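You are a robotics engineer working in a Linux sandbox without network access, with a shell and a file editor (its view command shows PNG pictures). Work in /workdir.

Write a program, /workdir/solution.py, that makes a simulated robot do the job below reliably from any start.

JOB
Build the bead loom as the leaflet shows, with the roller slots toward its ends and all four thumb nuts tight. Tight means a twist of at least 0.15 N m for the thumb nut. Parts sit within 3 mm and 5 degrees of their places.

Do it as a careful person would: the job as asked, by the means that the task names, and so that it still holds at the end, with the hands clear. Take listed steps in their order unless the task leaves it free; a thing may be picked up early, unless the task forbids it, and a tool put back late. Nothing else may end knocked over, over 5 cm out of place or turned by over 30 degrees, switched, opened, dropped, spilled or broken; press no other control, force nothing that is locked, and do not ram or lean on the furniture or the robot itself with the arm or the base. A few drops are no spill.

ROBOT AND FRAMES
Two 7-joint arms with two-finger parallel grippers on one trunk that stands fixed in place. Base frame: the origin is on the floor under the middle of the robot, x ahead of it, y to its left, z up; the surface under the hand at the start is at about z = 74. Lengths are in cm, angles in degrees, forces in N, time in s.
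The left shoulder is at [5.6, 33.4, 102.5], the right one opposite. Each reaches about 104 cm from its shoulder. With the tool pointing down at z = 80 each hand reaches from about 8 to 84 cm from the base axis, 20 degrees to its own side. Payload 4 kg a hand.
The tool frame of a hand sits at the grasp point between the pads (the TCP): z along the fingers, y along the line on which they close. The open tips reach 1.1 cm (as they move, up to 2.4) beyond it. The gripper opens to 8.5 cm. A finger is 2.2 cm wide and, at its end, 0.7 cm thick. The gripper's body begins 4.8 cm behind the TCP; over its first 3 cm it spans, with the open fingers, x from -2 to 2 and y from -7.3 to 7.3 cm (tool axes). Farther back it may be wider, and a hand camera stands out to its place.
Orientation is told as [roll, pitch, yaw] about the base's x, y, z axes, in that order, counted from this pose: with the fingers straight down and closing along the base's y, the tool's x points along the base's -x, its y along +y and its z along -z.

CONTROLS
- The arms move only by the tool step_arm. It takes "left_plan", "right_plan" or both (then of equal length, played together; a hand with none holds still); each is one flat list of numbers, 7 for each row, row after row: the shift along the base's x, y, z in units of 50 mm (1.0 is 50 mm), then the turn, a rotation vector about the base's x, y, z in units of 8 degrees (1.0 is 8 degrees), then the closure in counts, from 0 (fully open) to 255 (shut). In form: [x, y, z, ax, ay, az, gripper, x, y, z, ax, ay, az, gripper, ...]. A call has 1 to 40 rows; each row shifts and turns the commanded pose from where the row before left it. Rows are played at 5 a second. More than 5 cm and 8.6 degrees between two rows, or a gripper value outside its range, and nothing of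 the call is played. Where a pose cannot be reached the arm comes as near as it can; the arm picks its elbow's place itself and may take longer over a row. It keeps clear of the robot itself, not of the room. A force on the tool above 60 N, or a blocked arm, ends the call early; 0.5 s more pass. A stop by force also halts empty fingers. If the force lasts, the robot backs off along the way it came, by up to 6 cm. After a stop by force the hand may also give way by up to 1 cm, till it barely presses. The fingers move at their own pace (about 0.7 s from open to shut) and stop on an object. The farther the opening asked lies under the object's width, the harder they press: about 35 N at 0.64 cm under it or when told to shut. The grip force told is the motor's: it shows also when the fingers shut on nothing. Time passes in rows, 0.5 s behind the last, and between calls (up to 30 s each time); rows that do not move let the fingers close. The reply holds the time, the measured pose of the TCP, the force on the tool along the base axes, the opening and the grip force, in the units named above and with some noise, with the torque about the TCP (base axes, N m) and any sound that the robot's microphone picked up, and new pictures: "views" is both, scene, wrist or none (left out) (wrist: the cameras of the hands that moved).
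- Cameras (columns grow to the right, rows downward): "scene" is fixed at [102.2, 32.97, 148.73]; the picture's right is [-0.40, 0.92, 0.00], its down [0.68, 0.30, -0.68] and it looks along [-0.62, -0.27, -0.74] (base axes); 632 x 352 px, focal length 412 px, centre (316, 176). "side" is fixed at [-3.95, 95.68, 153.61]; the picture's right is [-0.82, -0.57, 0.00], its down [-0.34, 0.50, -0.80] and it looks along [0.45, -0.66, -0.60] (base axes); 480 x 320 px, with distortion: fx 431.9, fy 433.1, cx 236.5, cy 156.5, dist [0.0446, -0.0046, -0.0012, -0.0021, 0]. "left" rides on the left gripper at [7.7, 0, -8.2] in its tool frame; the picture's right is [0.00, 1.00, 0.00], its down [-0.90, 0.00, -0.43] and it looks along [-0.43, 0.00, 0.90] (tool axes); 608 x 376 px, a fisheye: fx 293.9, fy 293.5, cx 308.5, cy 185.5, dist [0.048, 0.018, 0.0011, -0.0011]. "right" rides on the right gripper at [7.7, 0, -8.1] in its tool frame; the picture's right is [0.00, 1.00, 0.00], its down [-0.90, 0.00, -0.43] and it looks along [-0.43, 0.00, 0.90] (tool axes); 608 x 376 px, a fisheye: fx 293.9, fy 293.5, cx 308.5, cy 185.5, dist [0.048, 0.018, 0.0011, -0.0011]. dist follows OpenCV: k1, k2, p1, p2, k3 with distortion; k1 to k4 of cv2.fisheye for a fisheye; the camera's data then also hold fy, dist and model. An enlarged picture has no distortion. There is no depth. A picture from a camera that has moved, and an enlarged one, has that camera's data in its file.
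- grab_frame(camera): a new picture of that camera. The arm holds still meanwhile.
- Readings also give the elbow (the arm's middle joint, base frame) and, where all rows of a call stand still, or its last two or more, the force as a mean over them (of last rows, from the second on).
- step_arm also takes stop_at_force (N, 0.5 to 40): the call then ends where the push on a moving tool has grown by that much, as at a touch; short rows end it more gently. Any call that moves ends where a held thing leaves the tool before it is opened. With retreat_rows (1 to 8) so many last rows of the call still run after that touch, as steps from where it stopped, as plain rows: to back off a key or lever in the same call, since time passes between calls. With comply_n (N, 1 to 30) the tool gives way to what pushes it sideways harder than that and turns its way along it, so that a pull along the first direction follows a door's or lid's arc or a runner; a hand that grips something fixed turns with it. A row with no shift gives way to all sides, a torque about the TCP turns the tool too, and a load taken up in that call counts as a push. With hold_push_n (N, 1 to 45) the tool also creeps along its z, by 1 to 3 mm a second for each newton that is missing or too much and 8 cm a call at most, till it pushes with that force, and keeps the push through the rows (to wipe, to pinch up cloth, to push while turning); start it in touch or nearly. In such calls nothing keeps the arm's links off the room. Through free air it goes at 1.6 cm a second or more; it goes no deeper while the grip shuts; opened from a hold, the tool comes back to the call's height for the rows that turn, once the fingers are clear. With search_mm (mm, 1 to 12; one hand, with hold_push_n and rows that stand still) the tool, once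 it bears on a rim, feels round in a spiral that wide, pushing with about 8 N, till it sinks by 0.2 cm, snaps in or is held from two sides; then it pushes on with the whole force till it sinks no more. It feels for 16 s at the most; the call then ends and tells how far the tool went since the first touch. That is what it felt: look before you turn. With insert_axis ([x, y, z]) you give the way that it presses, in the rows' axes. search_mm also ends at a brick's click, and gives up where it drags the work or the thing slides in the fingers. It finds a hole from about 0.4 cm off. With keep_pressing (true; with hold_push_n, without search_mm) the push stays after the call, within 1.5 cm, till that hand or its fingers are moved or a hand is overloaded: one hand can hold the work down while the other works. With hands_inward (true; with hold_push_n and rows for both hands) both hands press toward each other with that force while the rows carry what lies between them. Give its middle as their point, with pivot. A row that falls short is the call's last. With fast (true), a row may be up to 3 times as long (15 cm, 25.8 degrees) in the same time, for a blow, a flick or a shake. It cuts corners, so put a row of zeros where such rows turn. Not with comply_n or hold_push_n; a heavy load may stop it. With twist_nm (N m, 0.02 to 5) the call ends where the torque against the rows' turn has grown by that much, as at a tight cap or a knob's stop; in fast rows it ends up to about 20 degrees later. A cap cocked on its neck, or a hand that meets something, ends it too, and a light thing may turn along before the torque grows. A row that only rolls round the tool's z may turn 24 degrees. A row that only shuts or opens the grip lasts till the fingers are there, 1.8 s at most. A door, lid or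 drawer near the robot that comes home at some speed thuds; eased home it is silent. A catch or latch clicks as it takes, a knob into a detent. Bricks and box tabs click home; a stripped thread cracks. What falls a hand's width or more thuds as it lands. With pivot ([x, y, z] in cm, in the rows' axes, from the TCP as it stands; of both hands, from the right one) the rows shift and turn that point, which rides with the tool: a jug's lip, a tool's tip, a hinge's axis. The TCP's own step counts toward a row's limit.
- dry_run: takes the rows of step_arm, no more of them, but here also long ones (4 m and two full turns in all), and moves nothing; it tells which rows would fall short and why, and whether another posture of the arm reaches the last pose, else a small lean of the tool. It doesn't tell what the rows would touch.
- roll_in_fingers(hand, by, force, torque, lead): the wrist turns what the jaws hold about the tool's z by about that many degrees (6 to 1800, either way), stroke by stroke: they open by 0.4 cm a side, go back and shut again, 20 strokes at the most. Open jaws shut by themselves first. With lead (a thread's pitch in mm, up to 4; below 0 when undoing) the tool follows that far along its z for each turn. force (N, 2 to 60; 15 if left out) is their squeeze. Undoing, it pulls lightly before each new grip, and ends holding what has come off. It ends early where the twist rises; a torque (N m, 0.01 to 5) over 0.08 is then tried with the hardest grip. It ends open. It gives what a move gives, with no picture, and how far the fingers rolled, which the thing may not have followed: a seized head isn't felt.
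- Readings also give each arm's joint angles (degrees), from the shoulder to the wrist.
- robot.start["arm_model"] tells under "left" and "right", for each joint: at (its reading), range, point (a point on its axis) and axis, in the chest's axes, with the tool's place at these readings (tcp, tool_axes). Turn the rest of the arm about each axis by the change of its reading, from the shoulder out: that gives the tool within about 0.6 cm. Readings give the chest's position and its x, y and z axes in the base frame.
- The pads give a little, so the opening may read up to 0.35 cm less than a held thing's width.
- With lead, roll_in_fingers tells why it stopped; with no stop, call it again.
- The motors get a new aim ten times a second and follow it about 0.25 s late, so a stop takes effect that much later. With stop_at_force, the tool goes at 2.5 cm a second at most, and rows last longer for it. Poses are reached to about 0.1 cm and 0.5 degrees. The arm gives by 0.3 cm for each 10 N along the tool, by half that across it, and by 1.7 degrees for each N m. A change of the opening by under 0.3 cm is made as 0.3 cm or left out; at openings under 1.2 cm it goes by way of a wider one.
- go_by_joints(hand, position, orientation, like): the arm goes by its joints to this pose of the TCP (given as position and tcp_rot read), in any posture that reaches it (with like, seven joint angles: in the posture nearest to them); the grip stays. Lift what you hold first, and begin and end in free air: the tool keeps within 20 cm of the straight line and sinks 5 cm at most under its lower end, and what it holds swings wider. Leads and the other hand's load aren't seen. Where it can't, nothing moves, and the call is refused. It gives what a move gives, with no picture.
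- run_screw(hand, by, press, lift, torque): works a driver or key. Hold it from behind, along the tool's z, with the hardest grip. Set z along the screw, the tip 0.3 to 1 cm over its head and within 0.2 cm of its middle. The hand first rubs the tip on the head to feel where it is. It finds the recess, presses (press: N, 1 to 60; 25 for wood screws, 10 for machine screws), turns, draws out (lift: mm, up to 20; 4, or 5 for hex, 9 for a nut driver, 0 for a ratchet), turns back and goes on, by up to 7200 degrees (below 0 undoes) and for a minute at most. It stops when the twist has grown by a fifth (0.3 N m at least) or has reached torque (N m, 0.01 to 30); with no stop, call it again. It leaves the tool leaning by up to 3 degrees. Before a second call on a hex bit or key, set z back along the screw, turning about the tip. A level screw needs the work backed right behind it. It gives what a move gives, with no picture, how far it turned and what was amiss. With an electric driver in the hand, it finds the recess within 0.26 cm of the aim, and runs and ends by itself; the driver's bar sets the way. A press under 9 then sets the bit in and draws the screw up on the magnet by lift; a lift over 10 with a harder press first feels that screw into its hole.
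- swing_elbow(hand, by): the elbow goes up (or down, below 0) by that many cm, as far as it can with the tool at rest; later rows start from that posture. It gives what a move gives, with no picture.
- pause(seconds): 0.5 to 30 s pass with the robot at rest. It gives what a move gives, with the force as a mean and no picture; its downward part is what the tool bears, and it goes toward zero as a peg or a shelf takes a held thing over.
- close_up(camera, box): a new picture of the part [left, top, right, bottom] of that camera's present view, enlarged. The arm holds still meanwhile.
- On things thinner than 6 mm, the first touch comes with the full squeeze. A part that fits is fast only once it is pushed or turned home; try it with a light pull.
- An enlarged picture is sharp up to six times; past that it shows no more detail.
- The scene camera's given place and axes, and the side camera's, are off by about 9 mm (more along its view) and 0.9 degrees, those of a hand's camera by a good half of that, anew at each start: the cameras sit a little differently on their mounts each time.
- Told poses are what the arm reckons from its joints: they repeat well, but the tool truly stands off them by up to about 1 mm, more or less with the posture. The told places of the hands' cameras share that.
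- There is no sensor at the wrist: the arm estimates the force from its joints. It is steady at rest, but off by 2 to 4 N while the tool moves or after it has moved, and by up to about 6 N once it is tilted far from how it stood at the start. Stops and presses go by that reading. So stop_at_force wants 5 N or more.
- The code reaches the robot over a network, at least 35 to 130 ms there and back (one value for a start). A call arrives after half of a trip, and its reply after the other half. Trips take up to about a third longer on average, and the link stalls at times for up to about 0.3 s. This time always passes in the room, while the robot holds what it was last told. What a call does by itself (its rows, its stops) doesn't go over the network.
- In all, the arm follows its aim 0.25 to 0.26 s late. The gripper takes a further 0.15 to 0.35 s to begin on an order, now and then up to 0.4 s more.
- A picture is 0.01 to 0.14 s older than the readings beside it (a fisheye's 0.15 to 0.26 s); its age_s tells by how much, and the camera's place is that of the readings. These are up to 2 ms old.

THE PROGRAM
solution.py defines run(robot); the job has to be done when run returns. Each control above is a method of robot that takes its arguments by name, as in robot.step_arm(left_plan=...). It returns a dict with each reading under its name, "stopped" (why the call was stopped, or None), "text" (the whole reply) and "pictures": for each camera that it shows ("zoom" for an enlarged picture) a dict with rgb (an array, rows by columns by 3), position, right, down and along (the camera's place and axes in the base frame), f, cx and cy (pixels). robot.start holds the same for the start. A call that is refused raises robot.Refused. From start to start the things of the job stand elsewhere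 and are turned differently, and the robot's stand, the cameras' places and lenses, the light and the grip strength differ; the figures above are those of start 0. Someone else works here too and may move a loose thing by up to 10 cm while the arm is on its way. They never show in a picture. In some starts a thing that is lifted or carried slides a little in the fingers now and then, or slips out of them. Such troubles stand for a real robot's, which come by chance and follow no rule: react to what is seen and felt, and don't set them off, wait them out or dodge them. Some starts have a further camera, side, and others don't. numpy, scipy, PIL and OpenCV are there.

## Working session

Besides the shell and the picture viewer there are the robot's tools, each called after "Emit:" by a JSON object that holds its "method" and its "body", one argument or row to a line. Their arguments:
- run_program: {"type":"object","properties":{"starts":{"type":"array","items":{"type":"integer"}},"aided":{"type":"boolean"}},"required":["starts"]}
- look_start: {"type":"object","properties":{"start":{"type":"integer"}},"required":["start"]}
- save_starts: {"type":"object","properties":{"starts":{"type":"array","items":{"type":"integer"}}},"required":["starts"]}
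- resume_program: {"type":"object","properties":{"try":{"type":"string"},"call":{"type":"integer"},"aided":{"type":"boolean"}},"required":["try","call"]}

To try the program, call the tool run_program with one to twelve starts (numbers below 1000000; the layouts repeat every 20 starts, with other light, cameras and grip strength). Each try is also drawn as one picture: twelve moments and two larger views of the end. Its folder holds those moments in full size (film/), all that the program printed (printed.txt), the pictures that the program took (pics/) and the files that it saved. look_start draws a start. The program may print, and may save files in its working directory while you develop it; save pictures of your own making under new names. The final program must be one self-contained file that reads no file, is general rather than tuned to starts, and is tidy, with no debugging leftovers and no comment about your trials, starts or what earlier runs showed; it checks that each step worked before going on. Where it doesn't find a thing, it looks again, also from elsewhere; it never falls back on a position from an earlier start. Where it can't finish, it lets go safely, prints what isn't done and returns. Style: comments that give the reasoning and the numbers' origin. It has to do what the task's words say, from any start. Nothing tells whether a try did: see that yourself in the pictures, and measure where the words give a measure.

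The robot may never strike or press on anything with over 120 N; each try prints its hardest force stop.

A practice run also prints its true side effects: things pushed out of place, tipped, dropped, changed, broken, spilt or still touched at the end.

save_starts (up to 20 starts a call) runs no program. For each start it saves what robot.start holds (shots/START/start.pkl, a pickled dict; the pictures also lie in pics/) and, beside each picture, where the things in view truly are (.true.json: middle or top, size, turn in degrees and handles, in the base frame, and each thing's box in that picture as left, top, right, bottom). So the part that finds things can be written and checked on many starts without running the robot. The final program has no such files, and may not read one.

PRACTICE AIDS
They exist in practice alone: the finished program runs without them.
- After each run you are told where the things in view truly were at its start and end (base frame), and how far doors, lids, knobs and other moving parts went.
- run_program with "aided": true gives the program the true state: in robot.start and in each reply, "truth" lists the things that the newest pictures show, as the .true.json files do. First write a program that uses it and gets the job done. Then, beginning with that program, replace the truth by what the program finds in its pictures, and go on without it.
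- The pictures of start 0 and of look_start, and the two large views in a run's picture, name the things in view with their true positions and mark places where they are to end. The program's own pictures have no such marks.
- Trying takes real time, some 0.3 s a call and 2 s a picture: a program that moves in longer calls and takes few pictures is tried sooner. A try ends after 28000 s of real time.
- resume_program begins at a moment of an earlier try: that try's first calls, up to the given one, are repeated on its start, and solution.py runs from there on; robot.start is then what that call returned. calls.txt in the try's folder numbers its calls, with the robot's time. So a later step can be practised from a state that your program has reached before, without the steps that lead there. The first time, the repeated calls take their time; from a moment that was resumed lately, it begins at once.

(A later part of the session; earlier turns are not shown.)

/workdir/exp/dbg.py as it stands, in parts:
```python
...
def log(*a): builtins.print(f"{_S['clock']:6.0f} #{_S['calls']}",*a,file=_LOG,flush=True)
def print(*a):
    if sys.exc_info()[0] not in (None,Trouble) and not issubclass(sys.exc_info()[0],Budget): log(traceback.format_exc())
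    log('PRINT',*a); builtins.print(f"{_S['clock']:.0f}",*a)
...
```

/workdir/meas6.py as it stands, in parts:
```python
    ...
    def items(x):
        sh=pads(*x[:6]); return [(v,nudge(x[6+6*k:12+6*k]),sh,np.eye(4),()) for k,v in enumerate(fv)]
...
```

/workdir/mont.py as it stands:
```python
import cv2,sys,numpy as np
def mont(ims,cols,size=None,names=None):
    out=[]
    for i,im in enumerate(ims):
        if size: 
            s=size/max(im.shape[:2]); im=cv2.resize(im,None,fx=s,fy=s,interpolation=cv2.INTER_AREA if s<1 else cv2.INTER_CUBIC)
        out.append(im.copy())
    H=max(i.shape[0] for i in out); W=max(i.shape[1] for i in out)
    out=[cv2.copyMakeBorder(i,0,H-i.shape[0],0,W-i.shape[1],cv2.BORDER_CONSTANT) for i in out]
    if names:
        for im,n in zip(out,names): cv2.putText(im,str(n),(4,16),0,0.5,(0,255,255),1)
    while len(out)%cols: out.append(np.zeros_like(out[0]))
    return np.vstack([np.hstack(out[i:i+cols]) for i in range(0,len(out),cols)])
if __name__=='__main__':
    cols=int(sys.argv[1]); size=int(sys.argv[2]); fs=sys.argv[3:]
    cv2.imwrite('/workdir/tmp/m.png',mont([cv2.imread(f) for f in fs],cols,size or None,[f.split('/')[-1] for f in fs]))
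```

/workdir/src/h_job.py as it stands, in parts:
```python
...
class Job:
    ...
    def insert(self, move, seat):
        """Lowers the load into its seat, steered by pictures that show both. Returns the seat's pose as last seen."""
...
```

Emit:
{"method": "run_program", "body": {
  "starts": [13,14,15,16,17,18,19,1],
  "aided": true
}}

```text
start 13: the program ran to its end; ended at 1303 s after 539 calls; force stops 0; side effects: none; picture: runs/022_start13/film.png
truly, at the start (base frame, cm): loom base middle [54.7, -4.0, 75.0], turned -86.0 degrees; loom cheek middle [51.4, 18.5, 79.0], turned -84.0 degrees; loom cheek middle [56.9, 19.1, 79.0], turned -84.0 degrees; loom cheek middle [62.5, 19.7, 79.0], turned -84.0 degrees; loom cheek middle [68.1, 20.2, 79.0], turned -84.0 degrees; warp roller middle [67.2, -33.6, 75.8], turned -165.0 degrees; warp comb middle [67.5, -9.4, 74.9], turned 18.0 degrees; warp roller middle [44.4, -39.5, 75.2], turned 59.0 degrees; warp comb middle [48.2, -25.4, 74.9], turned 60.0 degrees; thumb nut middle [60.5, 28.0, 75.0], turned -44.0 degrees; thumb nut middle [41.4, -7.2, 75.0], turned -176.0 degrees; thumb nut middle [67.2, 4.2, 75.0], turned 58.0 degrees; thumb nut middle [37.5, 1.1, 75.0], turned -129.0 degrees; cheek rack middle [59.7, 19.4, 74.8], turned -84.0 degrees; roller rest middle [61.5, -32.9, 74.5], turned -91.0 degrees; leaflet middle [82.9, -6.0, 87.3], turned -90.0 degrees
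truly, at the end (base frame, cm): loom base middle [54.7, -4.0, 75.0], turned -86.0 degrees; loom cheek middle [57.9, 7.1, 79.3], turned 94.0 degrees; loom cheek middle [49.9, 6.4, 79.3], turned 93.0 degrees; loom cheek middle [51.5, -15.1, 79.3], turned -87.0 degrees; loom cheek middle [59.5, -14.5, 79.3], turned -87.0 degrees; warp roller middle [55.6, -16.3, 80.0], turned 94.0 degrees; warp comb middle [55.4, -13.1, 82.9], turned -86.0 degrees; warp roller middle [53.8, 8.3, 80.0], turned -85.0 degrees; warp comb middle [54.0, 5.2, 82.9], turned -85.0 degrees; thumb nut middle [58.0, 5.5, 84.7], turned 170.0 degrees; thumb nut middle [59.4, -12.9, 84.6], turned 50.0 degrees; thumb nut middle [50.0, 4.8, 84.6], turned 125.0 degrees; thumb nut middle [51.4, -13.5, 84.6], turned 79.0 degrees; roller rest middle [61.5, -32.9, 74.5], turned -91.0 degrees; cheek rack middle [60.1, 19.5, 74.8], turned -85.0 degrees
188 Trouble: INJECTED cheek at [59.75  9.66 91.7 ].
242 Trouble: the left arm has no posture for the grip that was meant.
379 Trouble: INJECTED cheek at [62.45 19.66 91.69].
665 Trouble: INJECTED roller at [ 55.69 -16.47  87.79].
773 Trouble: INJECTED comb at [53.9   5.15 89.5 ].
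994 Trouble: INJECTED thumb nut at [60.53 27.97 88.09].
1225 Trouble: INJECTED thumb nut at [57.99  5.38 89.45].
1303 The loom is built and its four nuts are tight.

start 14: the program ran to its end; ended at 1809 s after 688 calls; force stops 0; side effects: none; picture: runs/022_start14/film.png
truly, at the start (base frame, cm): loom base middle [50.3, -3.2, 75.0], turned 90.0 degrees; loom cheek middle [47.5, 21.5, 79.0], turned -62.0 degrees; loom cheek middle [52.4, 24.1, 79.0], turned -62.0 degrees; loom cheek middle [57.4, 26.7, 79.0], turned -62.0 degrees; loom cheek middle [62.3, 29.3, 79.0], turned -62.0 degrees; warp roller middle [61.4, -7.4, 75.2], turned 179.0 degrees; warp comb middle [42.1, -22.4, 74.9], turned -91.0 degrees; warp roller middle [40.9, -43.7, 75.2], turned 19.0 degrees; warp comb middle [41.6, -31.7, 74.9], turned -108.0 degrees; thumb nut middle [34.4, 22.8, 75.0], turned -104.0 degrees; thumb nut middle [32.3, -26.3, 75.0], turned 33.0 degrees; thumb nut middle [35.8, -11.7, 75.0], turned 96.0 degrees; thumb nut middle [63.9, 3.9, 75.0], turned 179.0 degrees; cheek rack middle [54.9, 25.4, 74.8], turned -62.0 degrees; roller rest middle [57.0, -26.5, 74.5], turned -90.0 degrees; leaflet middle [77.9, -1.0, 87.3], turned -90.0 degrees
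truly, at the end (base frame, cm): loom base middle [50.3, -3.2, 75.0], turned 90.0 degrees; loom cheek middle [46.2, 7.5, 79.3], turned 90.0 degrees; loom cheek middle [54.4, -14.0, 79.3], turned -91.0 degrees; loom cheek middle [46.4, -14.0, 79.3], turned -91.0 degrees; loom cheek middle [54.2, 7.6, 79.3], turned 90.0 degrees; warp roller middle [50.4, -15.7, 80.0], turned 90.0 degrees; warp comb middle [50.2, 6.0, 82.9], turned -89.0 degrees; warp roller middle [50.2, 9.1, 80.0], turned -89.0 degrees; warp comb middle [50.4, -12.5, 82.9], turned -89.0 degrees; thumb nut middle [54.4, -12.4, 84.6], turned -155.0 degrees; thumb nut middle [34.8, -0.4, 75.2], turned 83.0 degrees; thumb nut middle [46.4, -12.4, 84.6], turned -127.0 degrees; thumb nut middle [36.9, 8.0, 75.0], turned 136.0 degrees; cheek rack middle [54.9, 25.4, 74.8], turned -62.0 degrees; roller rest middle [57.0, -26.5, 74.5], turned -90.0 degrees
145 Trouble: INJECTED cheek at [51.01 14.17 91.63].
323 Trouble: INJECTED cheek at [57.32 26.64 91.68].
397 Trouble: a cheek slipped out of the fingers.
546 Trouble: a cheek slipped out of the fingers.
546 Trouble: the right hand met something.
716 Trouble: a cheek slipped out of the fingers.
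940 Trouble: INJECTED roller at [58.13 -9.76 88.03].
1062 Trouble: INJECTED roller at [ 52.46 -15.63  83.69].
1133 Trouble: INJECTED comb at [ 42.22 -22.39  88.05].
1216 Trouble: INJECTED comb at [50.12  6.06 86.78].
1371 Trouble: a thumb nut slipped out of the fingers.
1545 Trouble: INJECTED thumb nut at [36.91  0.   88.1 ].
1586 Trouble: the right arm has no posture for the grip that was meant.
1599 Trouble: the left arm has no posture for the grip that was meant.
1599 Trouble: the right arm has no posture for the grip that was meant.
1599 Trouble: the left arm has no posture for the grip that was meant.
1599 Trouble: the right arm has no posture for the grip that was meant.
1599 Trouble: the left arm has no posture for the grip that was meant.
1599 Trouble: the right arm has no posture for the grip that was meant.
1599 Trouble: the left arm has no posture for the grip that was meant.
1654 Trouble: what looked like a thumb nut is none.
1809 Not done: thumb nut, thumb nut.

start 15: the program ran to its end; ended at 1363 s after 600 calls; force stops 0; side effects: none; picture: runs/022_start15/film.png
truly, at the start (base frame, cm): loom base middle [56.4, 5.7, 75.0], turned 76.0 degrees; loom cheek middle [46.1, 31.8, 79.0], turned -73.0 degrees; loom cheek middle [51.5, 33.4, 79.0], turned -73.0 degrees; loom cheek middle [56.8, 35.0, 79.0], turned -73.0 degrees; loom cheek middle [62.2, 36.7, 79.0], turned -73.0 degrees; warp roller middle [45.4, -35.7, 75.2], turned -43.0 degrees; warp comb middle [36.2, -4.1, 74.9], turned 168.0 degrees; warp roller middle [47.6, -25.4, 75.5], turned -68.0 degrees; warp comb middle [41.8, -14.3, 74.9], turned -86.0 degrees; thumb nut middle [35.4, 11.4, 75.0], turned -102.0 degrees; thumb nut middle [41.9, -4.6, 75.0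], turned 41.0 degrees; thumb nut middle [42.8, 10.3, 75.0], turned -133.0 degrees; thumb nut middle [41.6, -18.7, 75.0], turned -11.0 degrees; cheek rack middle [54.1, 34.2, 74.8], turned -73.0 degrees; roller rest middle [59.1, -21.4, 74.5], turned -86.0 degrees; leaflet middle [77.9, 4.0, 87.3], turned -90.0 degrees
truly, at the end (base frame, cm): loom base middle [56.8, 5.6, 75.0], turned 77.0 degrees; loom cheek middle [58.0, -6.7, 79.9], turned -103.0 degrees; loom cheek middle [55.3, 17.0, 79.3], turned 77.0 degrees; loom cheek middle [50.4, -4.1, 79.3], turned -103.0 degrees; loom cheek middle [63.1, 15.2, 79.3], turned 76.0 degrees; warp roller middle [53.9, -7.0, 80.1], turned -109.0 degrees; warp comb middle [54.4, -4.3, 83.5], turned 66.0 degrees; warp roller middle [59.6, 17.5, 80.0], turned 77.0 degrees; warp comb middle [58.9, 14.4, 82.9], turned 77.0 degrees; thumb nut middle [50.8, -2.5, 84.6], turned 33.0 degrees; thumb nut middle [41.9, -4.6, 75.0], turned 41.0 degrees; thumb nut middle [43.0, 3.1, 75.0], turned 104.0 degrees; thumb nut middle [41.6, -18.7, 75.0], turned -11.0 degrees; cheek rack middle [54.1, 34.2, 74.8], turned -73.0 degrees; roller rest middle [59.1, -21.4, 74.5], turned -86.0 degrees
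192 Trouble: INJECTED cheek at [56.81 35.   91.71].
228 Trouble: INJECTED cheek at [56.75 35.05 91.68].
653 Trouble: INJECTED thumb nut at [57.98 -4.15 86.21].
732 Trouble: the loom is not where it was seen.
816 Trouble: the loom is not where it was seen.
919 Trouble: the loom is not where it was seen.
1020 Trouble: the loom is not where it was seen.
1099 Trouble: the loom is not where it was seen.
1204 Trouble: the loom is not where it was seen.
1283 Trouble: the loom is not where it was seen.
1363 Not done: thumb nut, thumb nut, thumb nut.

start 16: the program ran to its end; ended at 1279 s after 505 calls; force stops 0; side effects: none; picture: runs/022_start16/film.png
truly, at the start (base frame, cm): loom base middle [45.3, -1.4, 75.0], turned -90.0 degrees; loom cheek middle [35.3, 26.7, 79.0], turned -87.0 degrees; loom cheek middle [40.8, 27.0, 79.0], turned -87.0 degrees; loom cheek middle [46.4, 27.3, 79.0], turned -87.0 degrees; loom cheek middle [52.0, 27.7, 79.0], turned -87.0 degrees; warp roller middle [59.0, -19.5, 75.7], turned -6.0 degrees; warp comb middle [28.6, -18.4, 74.9], turned 135.0 degrees; warp roller middle [37.7, -40.2, 75.2], turned 151.0 degrees; warp comb middle [42.0, -25.3, 74.9], turned -177.0 degrees; thumb nut middle [27.8, -0.3, 75.0], turned -21.0 degrees; thumb nut middle [60.2, 1.1, 75.0], turned 177.0 degrees; thumb nut middle [47.3, 17.4, 75.0], turned -77.0 degrees; thumb nut middle [29.2, 5.8, 75.0], turned 178.0 degrees; cheek rack middle [43.6, 27.2, 74.8], turned -87.0 degrees; roller rest middle [54.4, -26.8, 74.5], turned -83.0 degrees; leaflet middle [72.9, -1.0, 87.3], turned -90.0 degrees
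truly, at the end (base frame, cm): loom base middle [45.3, -1.4, 75.0], turned -90.0 degrees; loom cheek middle [41.3, -12.2, 79.3], turned -90.0 degrees; loom cheek middle [41.4, 9.4, 79.3], turned 90.0 degrees; loom cheek middle [53.7, 9.5, 75.8], turned 88.0 degrees; loom cheek middle [49.3, -12.2, 79.3], turned -90.0 degrees; warp roller middle [45.3, -13.7, 80.0], turned -90.0 degrees; warp comb middle [28.6, -18.4, 74.9], turned 135.0 degrees; warp roller middle [56.7, -5.2, 75.2], turned 0.0 degrees; warp comb middle [42.0, -25.3, 74.9], turned -177.0 degrees; thumb nut middle [27.8, -0.3, 75.0], turned -21.0 degrees; thumb nut middle [60.2, 1.1, 75.0], turned 178.0 degrees; thumb nut middle [47.3, 17.4, 75.0], turned -77.0 degrees; thumb nut middle [29.2, 5.8, 75.0], turned 178.0 degrees; cheek rack middle [43.6, 27.2, 74.8], turned -87.0 degrees; roller rest middle [54.4, -26.8, 74.5], turned -83.0 degrees; thread spool middle [75.0, 45.0, 76.2], turned -180.0 degrees
144 Trouble: INJECTED cheek at [48.42  0.42 91.74].
242 Trouble: INJECTED cheek at [48.33 10.74 91.74].
645 Trouble: a roller would not go into its place.
723 Trouble: INJECTED roller at [56.91 -4.87 88.02].
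802 Trouble: INJECTED roller at [48.71  5.97 88.02].
871 Trouble: the loom is not where it was seen.
956 Trouble: the loom is not where it was seen.
1039 Trouble: the loom is not where it was seen.
1150 Trouble: the loom is not where it was seen.
1279 Not done: roller, comb, comb, thumb nut, thumb nut, thumb nut, thumb nut.

start 17: the simulator could not run this start; take another

start 18: the program ran to its end; ended at 1707 s after 632 calls; force stops 0; side effects: none; picture: runs/022_start18/film.png
truly, at the start (base frame, cm): loom base middle [51.5, -1.0, 75.0], turned -90.0 degrees; loom cheek middle [48.1, 26.0, 79.0], turned -68.0 degrees; loom cheek middle [53.3, 28.0, 79.0], turned -68.0 degrees; loom cheek middle [58.5, 30.1, 79.0], turned -68.0 degrees; loom cheek middle [63.7, 32.2, 79.0], turned -68.0 degrees; warp roller middle [63.5, 6.4, 75.2], turned 179.0 degrees; warp comb middle [62.2, -9.7, 74.9], turned 169.0 degrees; warp roller middle [42.7, -25.7, 75.5], turned 90.0 degrees; warp comb middle [41.0, -38.2, 74.9], turned -6.0 degrees; thumb nut middle [40.1, -19.0, 75.0], turned -58.0 degrees; thumb nut middle [35.1, 22.5, 75.0], turned -79.0 degrees; thumb nut middle [36.7, 11.6, 75.0], turned 9.0 degrees; thumb nut middle [38.5, 1.7, 75.0], turned -138.0 degrees; roller rest middle [53.4, -28.8, 74.5], turned -98.0 degrees; cheek rack middle [55.9, 29.1, 74.8], turned -68.0 degrees; leaflet middle [77.9, -1.0, 87.3], turned -90.0 degrees
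truly, at the end (base frame, cm): loom base middle [51.5, -1.0, 75.0], turned -90.0 degrees; loom cheek middle [55.5, 9.8, 79.3], turned 90.0 degrees; loom cheek middle [47.5, 9.8, 79.3], turned 90.0 degrees; loom cheek middle [55.5, -11.8, 79.3], turned -91.0 degrees; loom cheek middle [47.5, -11.9, 79.3], turned -91.0 degrees; warp roller middle [51.5, -13.5, 80.0], turned 90.0 degrees; warp comb middle [51.5, -10.2, 82.9], turned -90.0 degrees; warp roller middle [51.6, 11.4, 80.0], turned -89.0 degrees; warp comb middle [51.6, 8.3, 82.9], turned -90.0 degrees; thumb nut middle [47.5, -10.3, 84.6], turned -120.0 degrees; thumb nut middle [47.5, 8.2, 84.7], turned 13.0 degrees; thumb nut middle [55.5, -10.2, 84.6], turned -7.0 degrees; thumb nut middle [55.5, 8.2, 84.6], turned -83.0 degrees; roller rest middle [53.4, -28.7, 74.5], turned -98.0 degrees; cheek rack middle [55.9, 29.1, 74.8], turned -68.0 degrees
148 Trouble: INJECTED cheek at [49.45 15.79 91.74].
259 Trouble: INJECTED cheek at [53.19 -1.91 89.09].
551 Trouble: INJECTED roller at [63.5   6.56 88.06].
834 Trouble: INJECTED roller at [38.1  -7.63 88.48].
1154 Trouble: INJECTED thumb nut at [47.57  8.33 89.52].
1313 Trouble: INJECTED thumb nut at [55.44  8.16 89.48].
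1485 Trouble: a thumb nut is not where it was seen.
1707 The loom is built and its four nuts are tight.

start 19: the simulator could not run this start; take another

start 1: the program ran to its end; ended at 1429 s after 498 calls; force stops 0; side effects: none; picture: runs/022_start1/film.png
truly, at the start (base frame, cm): loom base middle [62.2, 1.3, 75.0], turned -100.0 degrees; loom cheek middle [51.2, 31.5, 79.0], turned -106.0 degrees; loom cheek middle [56.5, 30.0, 79.0], turned -106.0 degrees; loom cheek middle [61.9, 28.4, 79.0], turned -106.0 degrees; loom cheek middle [67.3, 26.8, 79.0], turned -106.0 degrees; warp roller middle [72.0, -22.4, 75.8], turned -9.0 degrees; warp comb middle [48.0, -18.9, 74.9], turned -36.0 degrees; warp roller middle [69.9, -37.4, 75.5], turned 172.0 degrees; warp comb middle [54.5, -41.1, 74.9], turned -168.0 degrees; thumb nut middle [48.1, -7.1, 75.0], turned -22.0 degrees; thumb nut middle [74.6, 22.5, 75.0], turned 129.0 degrees; thumb nut middle [74.3, -4.1, 75.0], turned -163.0 degrees; thumb nut middle [44.3, -29.6, 75.0], turned -171.0 degrees; cheek rack middle [59.2, 29.2, 74.8], turned -106.0 degrees; roller rest middle [67.0, -26.5, 74.5], turned -90.0 degrees
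truly, at the end (base frame, cm): loom base middle [62.2, 1.3, 75.0], turned -100.0 degrees; loom cheek middle [68.0, 11.2, 79.3], turned 80.0 degrees; loom cheek middle [56.4, -8.6, 79.3], turned -100.0 degrees; loom cheek middle [60.1, 12.6, 79.3], turned 80.0 degrees; loom cheek middle [64.3, -10.0, 79.3], turned -100.0 degrees; warp roller middle [60.1, -10.9, 80.0], turned -100.0 degrees; warp comb middle [63.7, 10.3, 82.9], turned 80.0 degrees; warp roller middle [64.5, 13.6, 80.0], turned -100.0 degrees; warp comb middle [60.7, -7.7, 82.9], turned 79.0 degrees; thumb nut middle [20.7, -8.5, 5.6], turned 154.0 degrees; thumb nut middle [74.6, 22.5, 75.0], turned 128.0 degrees; thumb nut middle [74.3, -4.1, 75.0], turned -163.0 degrees; thumb nut middle [53.6, -17.3, 75.0], turned -155.0 degrees; cheek rack middle [59.2, 29.2, 74.8], turned -106.0 degrees; thread spool middle [92.0, 39.0, 76.2], turned 180.0 degrees; thread spool middle [90.0, 45.0, 76.2], turned 180.0 degrees
146 Trouble: INJECTED cheek at [54.22 25.03 91.64].
294 Trouble: INJECTED cheek at [67.76 15.78 91.6 ].
826 Trouble: INJECTED comb at [61.09  5.45 89.2 ].
1049 Trouble: INJECTED thumb nut at [56.57 -7.13 89.33].
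1170 Trouble: what looked like a thumb nut is none.
1258 Trouble: what looked like a thumb nut is none.
1354 Trouble: INJECTED thumb nut at [ 51.89 -21.67  88.57].
1429 BUDGET
```

```bash
cd /workdir; ls runs | grep 022; ls runs/022_start17 runs/022_start19 2>/dev/null | head; grep -v "see_loom \[\|see_load \[\|see_part \[\|see_seated" runs/022_start16/log.txt | sed -n '25,125p' | cut -c1-210
```

```text
022_start1
022_start13
022_start14
022_start15
022_start16
022_start17
022_start18
022_start19
runs/022_start17:
d000_calibrate.jpg
d001_calibrate.jpg
d002_calibrate.jpg
d003_calibrate.jpg
d004_calibrate.jpg
d005_calibrate.jpg
d006_calibrate.jpg
d007_calibrate.jpg
d008_see_part.jpg
    93 #45     new roller [ 37.68 -40.19  75.14] yaw 61 up [0.   0.01 1.  ]
    93 #45     new roller [ 59.02 -19.5   75.77] yaw 84 up [-0.08  0.01  1.  ]
    93 #45     new thumb nut [29.23  5.79 75.49] yaw 14 up [-0.01 -0.    1.  ]
    93 #45     new thumb nut [60.12  1.12 75.48] yaw -0 up [-0.01  0.02  1.  ]
    93 #45     new thumb nut [47.29 17.39 75.39] yaw -0 up [ 0.01 -0.    1.  ]
    93 #45     new thumb nut [27.83 -0.33 75.47] yaw -1 up [-0.   -0.01  1.  ]
    93 #47 take left cheek [46.47 27.33 78.7 ]>[ 49.25 -12.29  76.06] cost 0.0 lean 0/0 wind 112/146 open 2.4 
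   128 #50       part [46.46 27.35 78.77] tilt 0.1
   133 #53       part [46.47 27.34 78.78] tilt 0.2
   137 #56 insert left cheek [46.47 27.34 78.78]>[ 49.25 -12.29  76.06] cost 0.0 lean 0/0 wind 112/146 open 2.4 cheek@[-10.8  -4. ]
   142 #58     step_arm {} ['heard: thud'] [48.41, 0.42, 91.75] [-0.9, 0.2, 0.1] 1.89
   144 #60 PRINT Trouble: INJECTED cheek at [48.42  0.42 91.74].
   144 #60 look_round [48.42  0.42 91.74]
   155 #66 take_stock 238s base [45.34 -1.46 74.01  0.    0.   89.6 ] table [ 24. -61.] [84. 59.] 74.01 missing ['thumb nut']
   155 #66     gone thumb nut [47.29 17.39 75.39] yaw -0 up [ 0.01 -0.    1.  ]
   155 #66     new cheek [47.61 11.6  80.31] yaw -88 up [-0. -0.  1.] ?
   155 #66       TRUE loom cheek [35.3, 26.7, 79.0] -87.0 [6.4, 1.2, 9.0]
   155 #66       TRUE loom cheek [40.8, 27.0, 79.0] -87.0 [6.4, 1.2, 9.0]
   155 #66       TRUE loom cheek [47.6, 11.6, 80.5] -88.0 [6.4, 1.2, 9.0]
   155 #66       TRUE loom cheek [52.0, 27.7, 79.0] -87.0 [6.4, 1.2, 9.0]
   198 #72 inspect cheek [47.61 11.6  80.31] yaw -88 up [-0. -0.  1.] ?
   198 #72     is 84s cheek [47.61 11.61 80.31] yaw -88 up [-0.  0.  1.] sh 0.86 d012
   198 #74 take left cheek [47.61 11.61 80.31]>[49.41  9.31 76.06] cost 0.0 lean 0/0 wind 310/129 open 2.4 
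   225 #76       part [47.61 11.67 80.32] tilt 0.1
   230 #79       part [47.63 11.62 80.29] tilt 0.1
   235 #82 insert left cheek [47.63 11.62 80.29]>[49.41  9.31 76.06] cost 0.0 lean 0/0 wind 310/129 open 2.4 cheek@[10.8 -4. ]
   239 #84     step_arm {} ['heard: thud'] [48.34, 10.71, 91.74] [-1.7, -1.4, -0.3] 1.89
   242 #86 PRINT Trouble: INJECTED cheek at [48.33 10.74 91.74].
   242 #86 look_round [48.33 10.74 91.74]
   254 #92 take_stock 254s base [45.34 -1.44 74.01  0.    0.   89.56] table [ 24. -61.] [84. 59.] 74.01 missing []
   254 #92     new thumb nut [47.24 17.42 75.45] yaw -2 up [-0.02 -0.01  1.  ] ?
   254 #92     new cheek [48.1  11.18 80.3 ] yaw -129 up [0. 0. 1.] ?
   254 #92       TRUE loom cheek [35.3, 26.7, 79.0] -87.0 [6.4, 1.2, 9.0]
   254 #92       TRUE loom cheek [40.8, 27.0, 79.0] -87.0 [6.4, 1.2, 9.0]
   254 #92       TRUE loom cheek [48.1, 11.2, 80.5] -128.0 [6.4, 1.2, 9.0]
   254 #92       TRUE loom cheek [52.0, 27.7, 79.0] -87.0 [6.4, 1.2, 9.0]
   299 #98 inspect cheek [48.1  11.18 80.3 ] yaw -129 up [0. 0. 1.] ?
   299 #98     is 684s cheek [48.12 11.16 80.28] yaw -128 up [0. 0. 1.] sh 0.75 d017
   299 #100 take left cheek [48.12 11.16 80.28]>[49.42  9.33 76.06] cost 0.0 lean 0/0 wind 270/129 open 2.4 
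   332 #102       part [48.08 11.19 80.33] tilt 0.1
   337 #105       part [48.07 11.19 80.28] tilt 0.1
   342 #108 insert left cheek [48.07 11.19 80.28]>[49.42  9.33 76.06] cost 0.0 lean 0/0 wind 270/129 open 2.4 cheek@[10.8 -4. ]
   359 #117     step_arm {'stop_at_force': 9} ['stopped in row 9 (left hand): FORCE'] [49.39, 9.32, 81.04] [-0.3, 0.4, 1.2] 1.18
   362 #119 finish cheek@[10.8 -4. ] left
   362 #120   seated [ 0.04  0.04  0.02  0.09 -0.06 -0.12]
   362 #122 take left cheek [52.02 27.65 78.59]>[ 49.2  -12.25  76.06] cost 0.0 lean 1/0 wind 109/146 open 2.4 
   369 #126       part [52.04 27.65 78.78] tilt 0.2
   374 #129       part [52.04 27.67 78.77] tilt 0.1
   379 #132 insert left cheek [52.04 27.67 78.77]>[ 49.2  -12.25  76.06] cost 0.0 lean 0/0 wind 111/146 open 2.4 cheek@[-10.8  -4. ]
   428 #143 finish cheek@[-10.8  -4. ] left
   428 #144   seated [ 0.02  0.04  0.02 -0.01  0.11 -0.02]
   428 #146 take left cheek [40.86 27.04 78.66]>[41.4   9.42 76.06] cost 0.4 lean 0/0 wind 294/134 open 2.4 
   438 #150       part [40.84 27.03 78.77] tilt 0.1
   443 #153       part [40.87 26.99 78.75] tilt 0.1
   448 #156 insert left cheek [40.87 26.99 78.75]>[41.4   9.42 76.06] cost 0.4 lean 0/0 wind 294/134 open 2.4 cheek@[10.8  4. ]
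   467 #165     step_arm {'stop_at_force': 9} ['stopped in row 9 (left hand): FORCE'] [41.38, 9.47, 81.06] [-0.8, -1.0, 0.3] 1.18
   470 #167 finish cheek@[10.8  4. ] left
   470 #168   seated [-0.01  0.04  0.07  0.17 -0.14  0.13]
   470 #170 take left cheek [35.26 26.67 78.7 ]>[ 41.3  -12.18  76.06] cost 1.3 lean 10/10 wind 142/158 open 2.4 
   476 #174       part [35.29 26.63 78.77] tilt 0.2
   481 #177       part [35.25 26.67 78.77] tilt 0.1
   486 #180 insert left cheek [35.25 26.67 78.77]>[ 41.3  -12.18  76.06] cost 1.3 lean 10/10 wind 142/158 open 2.4 cheek@[-10.8   4. ]
   506 #191 finish cheek@[-10.8   4. ] left
   506 #192   seated [ 0.11  0.02 -0.01  0.25 -0.2  -0.  ]
   518 #196 take right roller [ 59.02 -19.5   75.77]>[ 45.24 -13.77  80.06] cost 0.5 lean 5/0 wind 308/36 open 3.5 
   527 #199       part [ 59.03 -19.51  75.84] tilt 5.2
   532 #202       part [ 59.05 -19.5   75.83] tilt 5.3
   537 #205 insert right roller [ 59.05 -19.5   75.83]>[ 45.24 -13.77  80.06] cost 0.5 lean 5/0 wind 308/36 open 3.5 roller@[-12.4   0. ]
   562 #216 finish roller@[-12.4   0. ] right
   562 #217   seated [ 0.06  0.07  0.03 -1.21 -0.06  0.01]
   562 #219 take right roller [ 37.68 -40.19  75.14]>[45.36 10.97 80.06] cost 1.9 lean 15/15 wind 153/78 open 3.5 
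   574 #223       part [ 37.73 -40.13  75.34] tilt 0.5
   579 #226       part [ 37.75 -40.13  75.33] tilt 0.7
   584 #229 insert right roller [ 37.75 -40.13  75.33]>[45.36 10.97 80.06] cost 1.9 lean 15/15 wind 155/78 open 3.5 roller@[12.4  0. ]
   599 #238     step_arm {'stop_at_force': 9} ['stopped in row 5 (right hand): FORCE'] [45.14, 10.97, 84.54] [-1.4, -1.6, 1.6] 2.41
   604 #242     step_arm {'stop_at_force': 9} ['stopped in row 10 (right hand): FORCE'] [45.08, 10.92, 83.34] [2.2, -1.1, 0.0] 2.41
   623 #249     step_arm {'stop_at_force': 9} ['stopped in row 12 (right hand): FORCE'] [44.83, 11.02, 82.43] [-1.3, -2.1, 2.0] 2.41
   630 #253     step_arm {'stop_at_force': 9} ['stopped in row 12 (right hand): FORCE'] [44.82, 10.99, 82.49] [-1.0, -2.2, 1.7] 2.41
   636 #257     step_arm {'stop_at_force': 9} ['stopped in row 12 (right hand): FORCE'] [44.72, 10.91, 82.45] [-1.0, -1.3, 3.0] 2.41
   643 #261     step_arm {'stop_at_force': 9} ['stopped in row 13 (right hand): FORCE'] [44.8, 10.99, 82.37] [-1.1, -1.1, 1.6] 2.41
   645 #262 PRINT Trouble: a roller would not go into its place.
   645 #262 put_aside right
   645 #263 set_down right roller [45.28 10.85 83.63]>[57.   -5.   75.18] cost 2.3 lean 27/27 wind 100/248 open 3.6
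   669 #269     step_arm {'stop_at_force': 7} ['stopped in row 15 (right hand): FORCE'] [57.27, -5.63, 76.68] [-1.4, -0.9, 1.6] 2.41
   688 #278 inspect roller [57.   -5.   75.18] yaw -60 up [0. 0. 1.] ?
   688 #278     is 21s roller [56.86 -4.97 75.29] yaw -60 up [-0.   -0.06  1.  ] sh 0.87 d079
   702 #281 take left roller [56.86 -4.97 75.29]>[45.39 10.92 80.06] cost 0.1 lean 4/0 wind 164/40 open 3.5 
   708 #284       part [56.89 -4.93 75.28] tilt 2.7
   713 #287       part [56.88 -4.95 75.28] tilt 2.9
   718 #290 insert left roller [56.88 -4.95 75.28]>[45.39 10.92 80.06] cost 0.1 lean 3/0 wind 165/40 open 3.5 roller@[12.4  0. ]
   723 #293 PRINT Trouble: INJECTED roller at [56.91 -4.87 88.02].
   723 #293 look_round [56.91 -4.87 88.02]
   737 #300 take_stock 57s base [45.2  -1.45 74.01  0.    0.   89.63] table [ 24. -61.] [84. 59.] 74.01 missing []
   737 #300     new roller [56.44 -5.01 75.22] yaw 122 up [0.   0.06 1.  ] ?
   737 #300       TRUE warp roller [45.3, -13.7, 80.0] -90.0 [2.4, 12.0, 2.3]
   737 #300       TRUE warp roller [56.5, -5.0, 75.2] 32.0 [2.4, 12.0, 2.3]
   765 #306 inspect roller [56.44 -5.01 75.22] yaw 122 up [0.   0.06 1.  ] ?
   765 #306     is 21s roller [56.5  -5.01 75.4 ] yaw 122 up [-0.01  0.04  1.  ] sh 0.89 d084
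   780 #309 take left roller [56.5  -5.01 75.4 ]>[45.28 10.95 80.06] cost 0.0 lean 2/0 wind 167/220 open 3.5 
   786 #312       part [56.49 -5.03 75.31] tilt 1.6
   791 #315       part [56.49 -5.03 75.31] tilt 1.4
```

```bash
cd /workdir && for s in 17 19; do echo == $s; ls runs/022_start$s | grep -v "^d[0-9]" | tr '\n' ' '; tail -8 runs/022_start$s/log.txt | cut -c1-200; ls -l --time-style=full-iso runs/022_start$s/log.txt; done; grep -h "take_stock [0-9]*s\|   is [0-9]*s" runs/022*/log.txt | awk '{print $3,$4,$5}' | sort -k2 -n | awk '{printf "%s %s %s; ",$1,$2,$3}'; nproc; free -m
```

```text
== 17
joints.txt log.txt pics printed.txt solution.py stock0045.pkl stock0066.pkl    144 #60 PRINT Trouble: INJECTED cheek at [43.78 11.39 91.85].
   144 #60 look_round [43.78 11.39 91.85]
   157 #66 take_stock 2758s base [46.4  -4.77 74.09  0.    0.   88.33] table [ 24. -65.] [84. 53.] 74.09 missing []
   157 #66     new cheek [44.21  8.86 76.69] yaw 179 up [-0.   -1.   -0.02] ?
   157 #66       TRUE loom cheek [39.7, 16.4, 79.0] -78.0 [6.4, 1.2, 9.0]
   157 #66       TRUE loom cheek [44.2, 8.6, 76.6] 179.0 [6.4, 1.2, 9.0]
   157 #66       TRUE loom cheek [50.6, 18.7, 79.0] -78.0 [6.4, 1.2, 9.0]
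   157 #66       TRUE loom cheek [56.1, 19.8, 79.0] -78.0 [6.4, 1.2, 9.0]
-rw-r--r-- 1 agent agent 3384 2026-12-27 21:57:42.055040362 +0000 runs/022_start17/log.txt
== 19
insp0116.pkl joints.txt log.txt pics printed.txt solution.py stock0045.pkl stock0065.pkl stock0110.pkl stock0237.pkl stock0254.pkl    555 #237 take_stock 706s base [45.91 -7.32 74.02  0.    0.   82.82] table [ 24. -66.] [84. 54.] 74.02 missing ['roller']
   555 #237       TRUE warp roller [47.5, 5.1, 80.0] -97.0 [2.4, 12.0, 2.3]
   555 #237       TRUE warp roller [81.7, -16.3, 75.4] -171.0 [2.4, 12.0, 2.3]
   555 #237 survey
   618 #254 take_stock 3086s base [45.95 -7.34 74.02  0.    0.   82.81] table [ 24. -66.] [84. 54.] 74.02 missing []
   618 #254     new roller [47.41  5.22 81.7 ] yaw 173 up [-0.01  0.02  1.  ] ?
   618 #254       TRUE warp roller [47.5, 5.1, 80.0] -97.0 [2.4, 12.0, 2.3]
   618 #254       TRUE warp roller [81.7, -16.3, 75.4] -171.0 [2.4, 12.0, 2.3]
-rw-r--r-- 1 agent agent 12153 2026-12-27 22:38:14.214931136 +0000 runs/022_start19/log.txt
take_stock 1s base; take_stock 1s base; take_stock 2s base; take_stock 2s base; take_stock 2s base; take_stock 2s base; take_stock 2s base; take_stock 2s base; take_stock 2s base; take_stock 2s base; take_stock 3s base; take_stock 3s base; take_stock 3s base; take_stock 3s base; take_stock 3s base; is 6s thumb; is 7s thumb; is 7s thumb; is 9s thumb; is 10s roller; is 10s thumb; is 12s thumb; is 14s roller; is 15s roller; is 15s thumb; take_stock 17s base; is 18s thumb; take_stock 19s base; is 21s comb; is 21s roller; is 21s roller; is 22s roller; is 22s thumb; take_stock 22s base; is 23s thumb; take_stock 24s base; is 25s cheek; take_stock 25s base; take_stock 25s base; take_stock 26s base; is 28s roller; take_stock 28s base; take_stock 31s base;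 is 32s roller; take_stock 32s base; is 34s thumb; is 35s thumb; is 36s thumb; take_stock 41s base; take_stock 45s base; is 46s comb; take_stock 49s base; take_stock 50s base; take_stock 52s base; is 53s thumb; is 56s comb; take_stock 57s base; is 58s cheek; take_stock 66s base; is 84s cheek; is 84s cheek; is 88s comb; take_stock 88s base; is 94s roller; is 95s cheek; is 100s cheek; is 113s thumb; is 114s roller; is 121s cheek; is 130s comb; take_stock 149s base; take_stock 152s base; is 190s cheek; take_stock 190s base; take_stock 210s base; is 217s thumb; is 222s roller; is 224s thumb; take_stock 227s base; is 228s roller; is 232s thumb; take_stock 235s base; is 238s roller; take_stock 238s base; take_stock 239s base; take_stock 241s base; take_stock 247s base; is 253s thumb; take_stock 254s base; take_stock 254s base; take_stock 263s base; take_stock 264s base; take_stock 268s base; take_stock 272s base; is 278s cheek; take_stock 284s base; take_stock 287s base; is 290s roller; take_stock 297s base; is 305s cheek; take_stock 313s base; take_stock 337s base; take_stock 374s base; take_stock 375s base; is 396s cheek; take_stock 420s base; take_stock 519s base; is 630s cheek; is 684s cheek; take_stock 706s base; take_stock 706s base; is 721s cheek; take_stock 750s base; is 820s cheek; take_stock 871s base; is 895s cheek; is 901s cheek; is 929s cheek; take_stock 1379s base; take_stock 2758s base; take_stock 3086s base; 2
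               total        used        free      shared  buff/cache   available
Mem:            3984         364        3441          13         417        3619
Swap:              0           0           0
```

```bash
cd /workdir && grep -n "see_loom \[\|see_load \[" runs/022_start16/log.txt | awk -F'#' '{split($2,a," "); if (a[1]>=229 && a[1]<=262) print}' | cut -c1-160; python3 - <<'E'
import glob,os
os.system('cd /workdir && python3 mont.py 3 500 '+' '.join(sorted(glob.glob('/workdir/runs/022_start16/d0[56]*see_lo*'))[6:12]))
E
```

```text
150:   591 #233    see_load [-0.06  0.    0.02 -0.08  0.05 -0.08] sh 0.90 n 391 d060
151:   591 #233    see_loom [ 0.01 -0.05 -0.07 -0.16 -0.02 -0.17] sh 0.94 n 447 d061
152:   595 #236    see_load [ 0.01  0.    0.   -0.07 -0.02  0.01] sh 0.90 n 408 d062
153:   595 #236    see_loom [-0.02 -0.01 -0.06 -0.1   0.   -0.  ] sh 0.81 n 426 d063
155:   600 #240    see_load [ 0.   -0.    0.01 -0.02 -0.36  0.04] sh 0.91 n 410 d064
156:   600 #240    see_loom [-0.02 -0.02 -0.04 -0.14 -0.01  0.07] sh 0.85 n 425 d065
158:   606 #244    see_load [ -0.29   0.    -0.05   0.02 -10.44   0.17] sh 0.52 n 349 d066
159:   606 #244    see_loom [ 0.02  0.02 -0.07 -0.14  0.02 -0.  ] sh 0.86 n 455 d067
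160:   618 #247    see_load [ 0.01 -0.    0.    0.05 -0.01 -0.02] sh 0.96 n 321 d068
161:   618 #247    see_loom [ 0.03 -0.03  0.01 -0.06  0.03  0.  ] sh 0.83 n 422 d069
163:   624 #251    see_load [-0.   -0.    0.    0.07  0.03 -0.  ] sh 0.95 n 324 d070
164:   624 #251    see_loom [-0.04  0.08  0.    0.    0.06 -0.07] sh 0.89 n 425 d071
166:   631 #255    see_load [ 0.    0.    0.    0.09  0.01 -0.02] sh 0.94 n 327 d072
167:   631 #255    see_loom [ 0.01 -0.01 -0.02  0.05 -0.1   0.13] sh 0.91 n 424 d073
169:   638 #259    see_load [-0.   -0.01  0.    0.08  0.05  0.08] sh 0.95 n 324 d074
170:   638 #259    see_loom [-0.03  0.   -0.01  0.04 -0.11  0.  ] sh 0.86 n 422 d075
```

```bash
cd /workdir && python3 mont.py 3 520 runs/022_start16/d06[2-9]*load* runs/022_start16/d07[046]*load*
```

```text
(no output)
```

View /workdir/tmp/m.png

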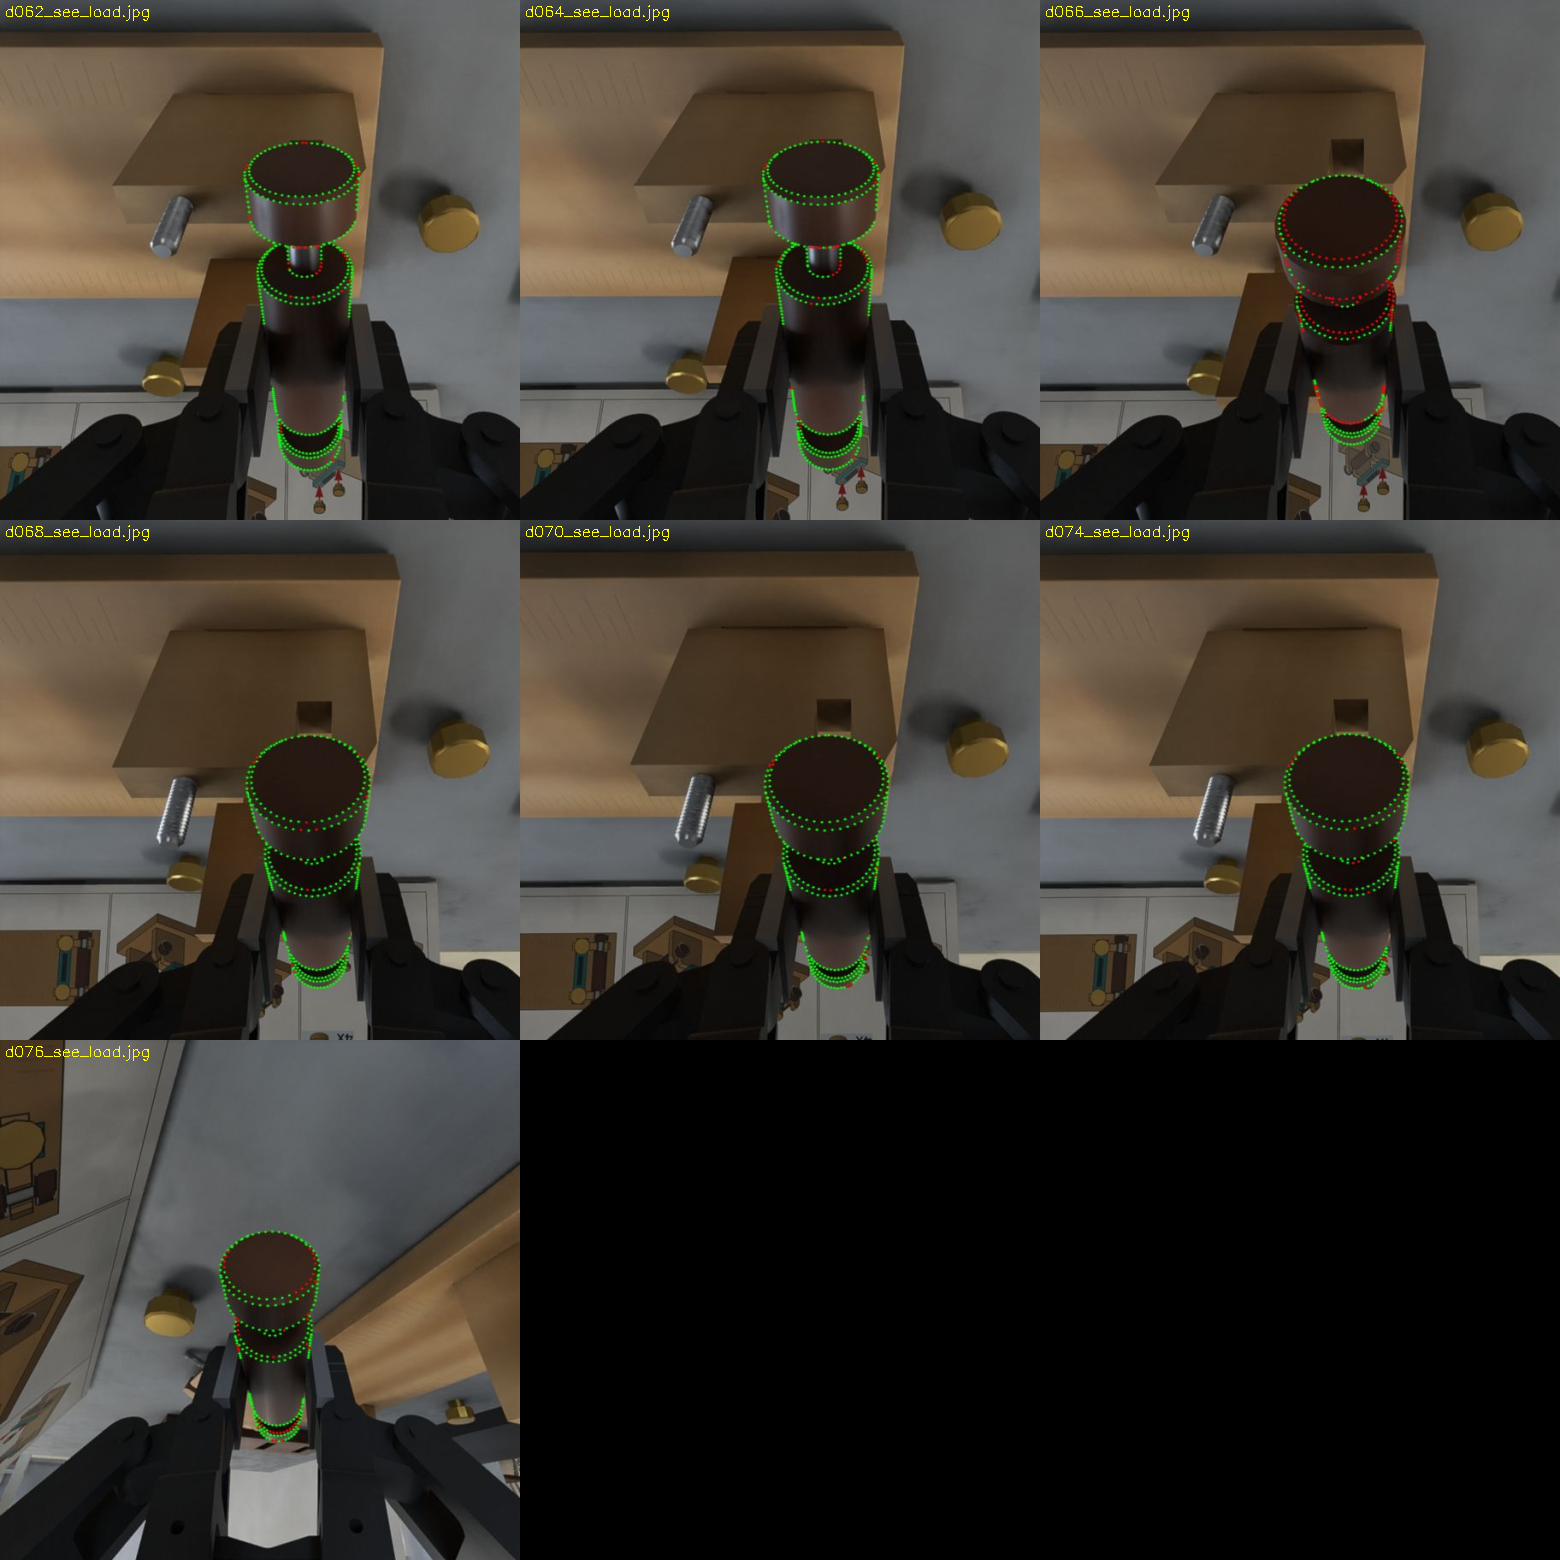

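```bash
cd /workdir && cat > tmp/st2.py <<'E'
import re,glob,numpy as np,sys
np.set_printoptions(precision=2,suppress=True,linewidth=200)
D={};L={}
for f in glob.glob(f'/workdir/runs/02[12]*/log.txt'):
    k=None;n=0
    for l in open(f):
        m=re.search(r' take (left|right) (.*?) \[(.*?)\].*lean (\d+)/(\d+)',l)
        if m: k=m[2]; n=0; lean=int(m[4])
        m=re.search(r'  part \[(.*)\] tilt (.*)',l)
        if m:
            p=np.array(m[1].split(),float); n+=1
            if float(m[2])<3: D.setdefault((k,n),[]).append(p[2])
        m=re.search(r'see_load \[(.*)\] sh',l)
        if m and n==2: n=3; L.setdefault(k,[]).append(np.array(m[1].split(),float))
for k in sorted(D):
    v=np.array(D[k]); v=v[np.abs(v-np.median(v))<.35]; print(k,len(v),'z med %.2f sd %.2f'%(np.median(v),v.std()))
for k,v in L.items(): v=np.array(v); print(k,'load',np.median(v,0),np.percentile(np.abs(v),85,axis=0))
E
python3 tmp/st2.py; grep -h "stop_at_force': [96]}" runs/021*/log.txt | wc -l;  grep -h -B6 "stop_at_force': [96]}" runs/021*/log.txt | grep -c "insert.*roller"; for f in runs/02[12]*/log.txt; do awk -v f=$f '/ insert /{if(n>2)print f,k,n; k=$5" "$6; n=0} /see_load \[/{n++} / set_down /{n=-9}' $f; done
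```

```text
('cheek', 1) 73 z med 78.79 sd 0.04
('cheek', 2) 73 z med 78.77 sd 0.03
('comb', 1) 31 z med 74.47 sd 0.06
('comb', 2) 31 z med 74.46 sd 0.07
('roller', 1) 30 z med 75.31 sd 0.03
('roller', 2) 27 z med 75.31 sd 0.03
('thumb nut', 1) 66 z med 75.49 sd 0.03
('thumb nut', 2) 66 z med 75.48 sd 0.03
cheek load [ 0.    0.    0.   -0.04 -0.06  0.  ] [0.07 0.02 0.06 0.21 0.3  0.15]
roller load [ 0.    0.    0.01 -0.01  0.01 -0.03] [0.06 0.01 0.07 0.15 0.29 0.16]
comb load [ 0.    0.    0.    0.   -0.12 -0.01] [0.09 0.01 0.14 0.13 0.74 0.27]
thumb nut load [-0.01  0.01  0.    0.   -0.01  0.01] [0.05 0.05 0.09 0.3  0.37 0.12]
76
12
runs/021_start0/log.txt cheek [55.18 3
runs/021_start0/log.txt cheek [44.09 3
runs/021_start0/log.txt roller [ 5
runs/021_start10/log.txt roller [ 3
runs/021_start11/log.txt roller [ 3
runs/021_start12/log.txt cheek [54.73 3
runs/021_start3/log.txt cheek [35.76 3
runs/021_start4/log.txt roller [ 4
runs/021_start7/log.txt comb [ 3
runs/021_start8/log.txt cheek [38.6 3
runs/022_start15/log.txt cheek [51.46 3
runs/022_start15/log.txt roller [ 4
runs/022_start19/log.txt cheek [36.38 3
```

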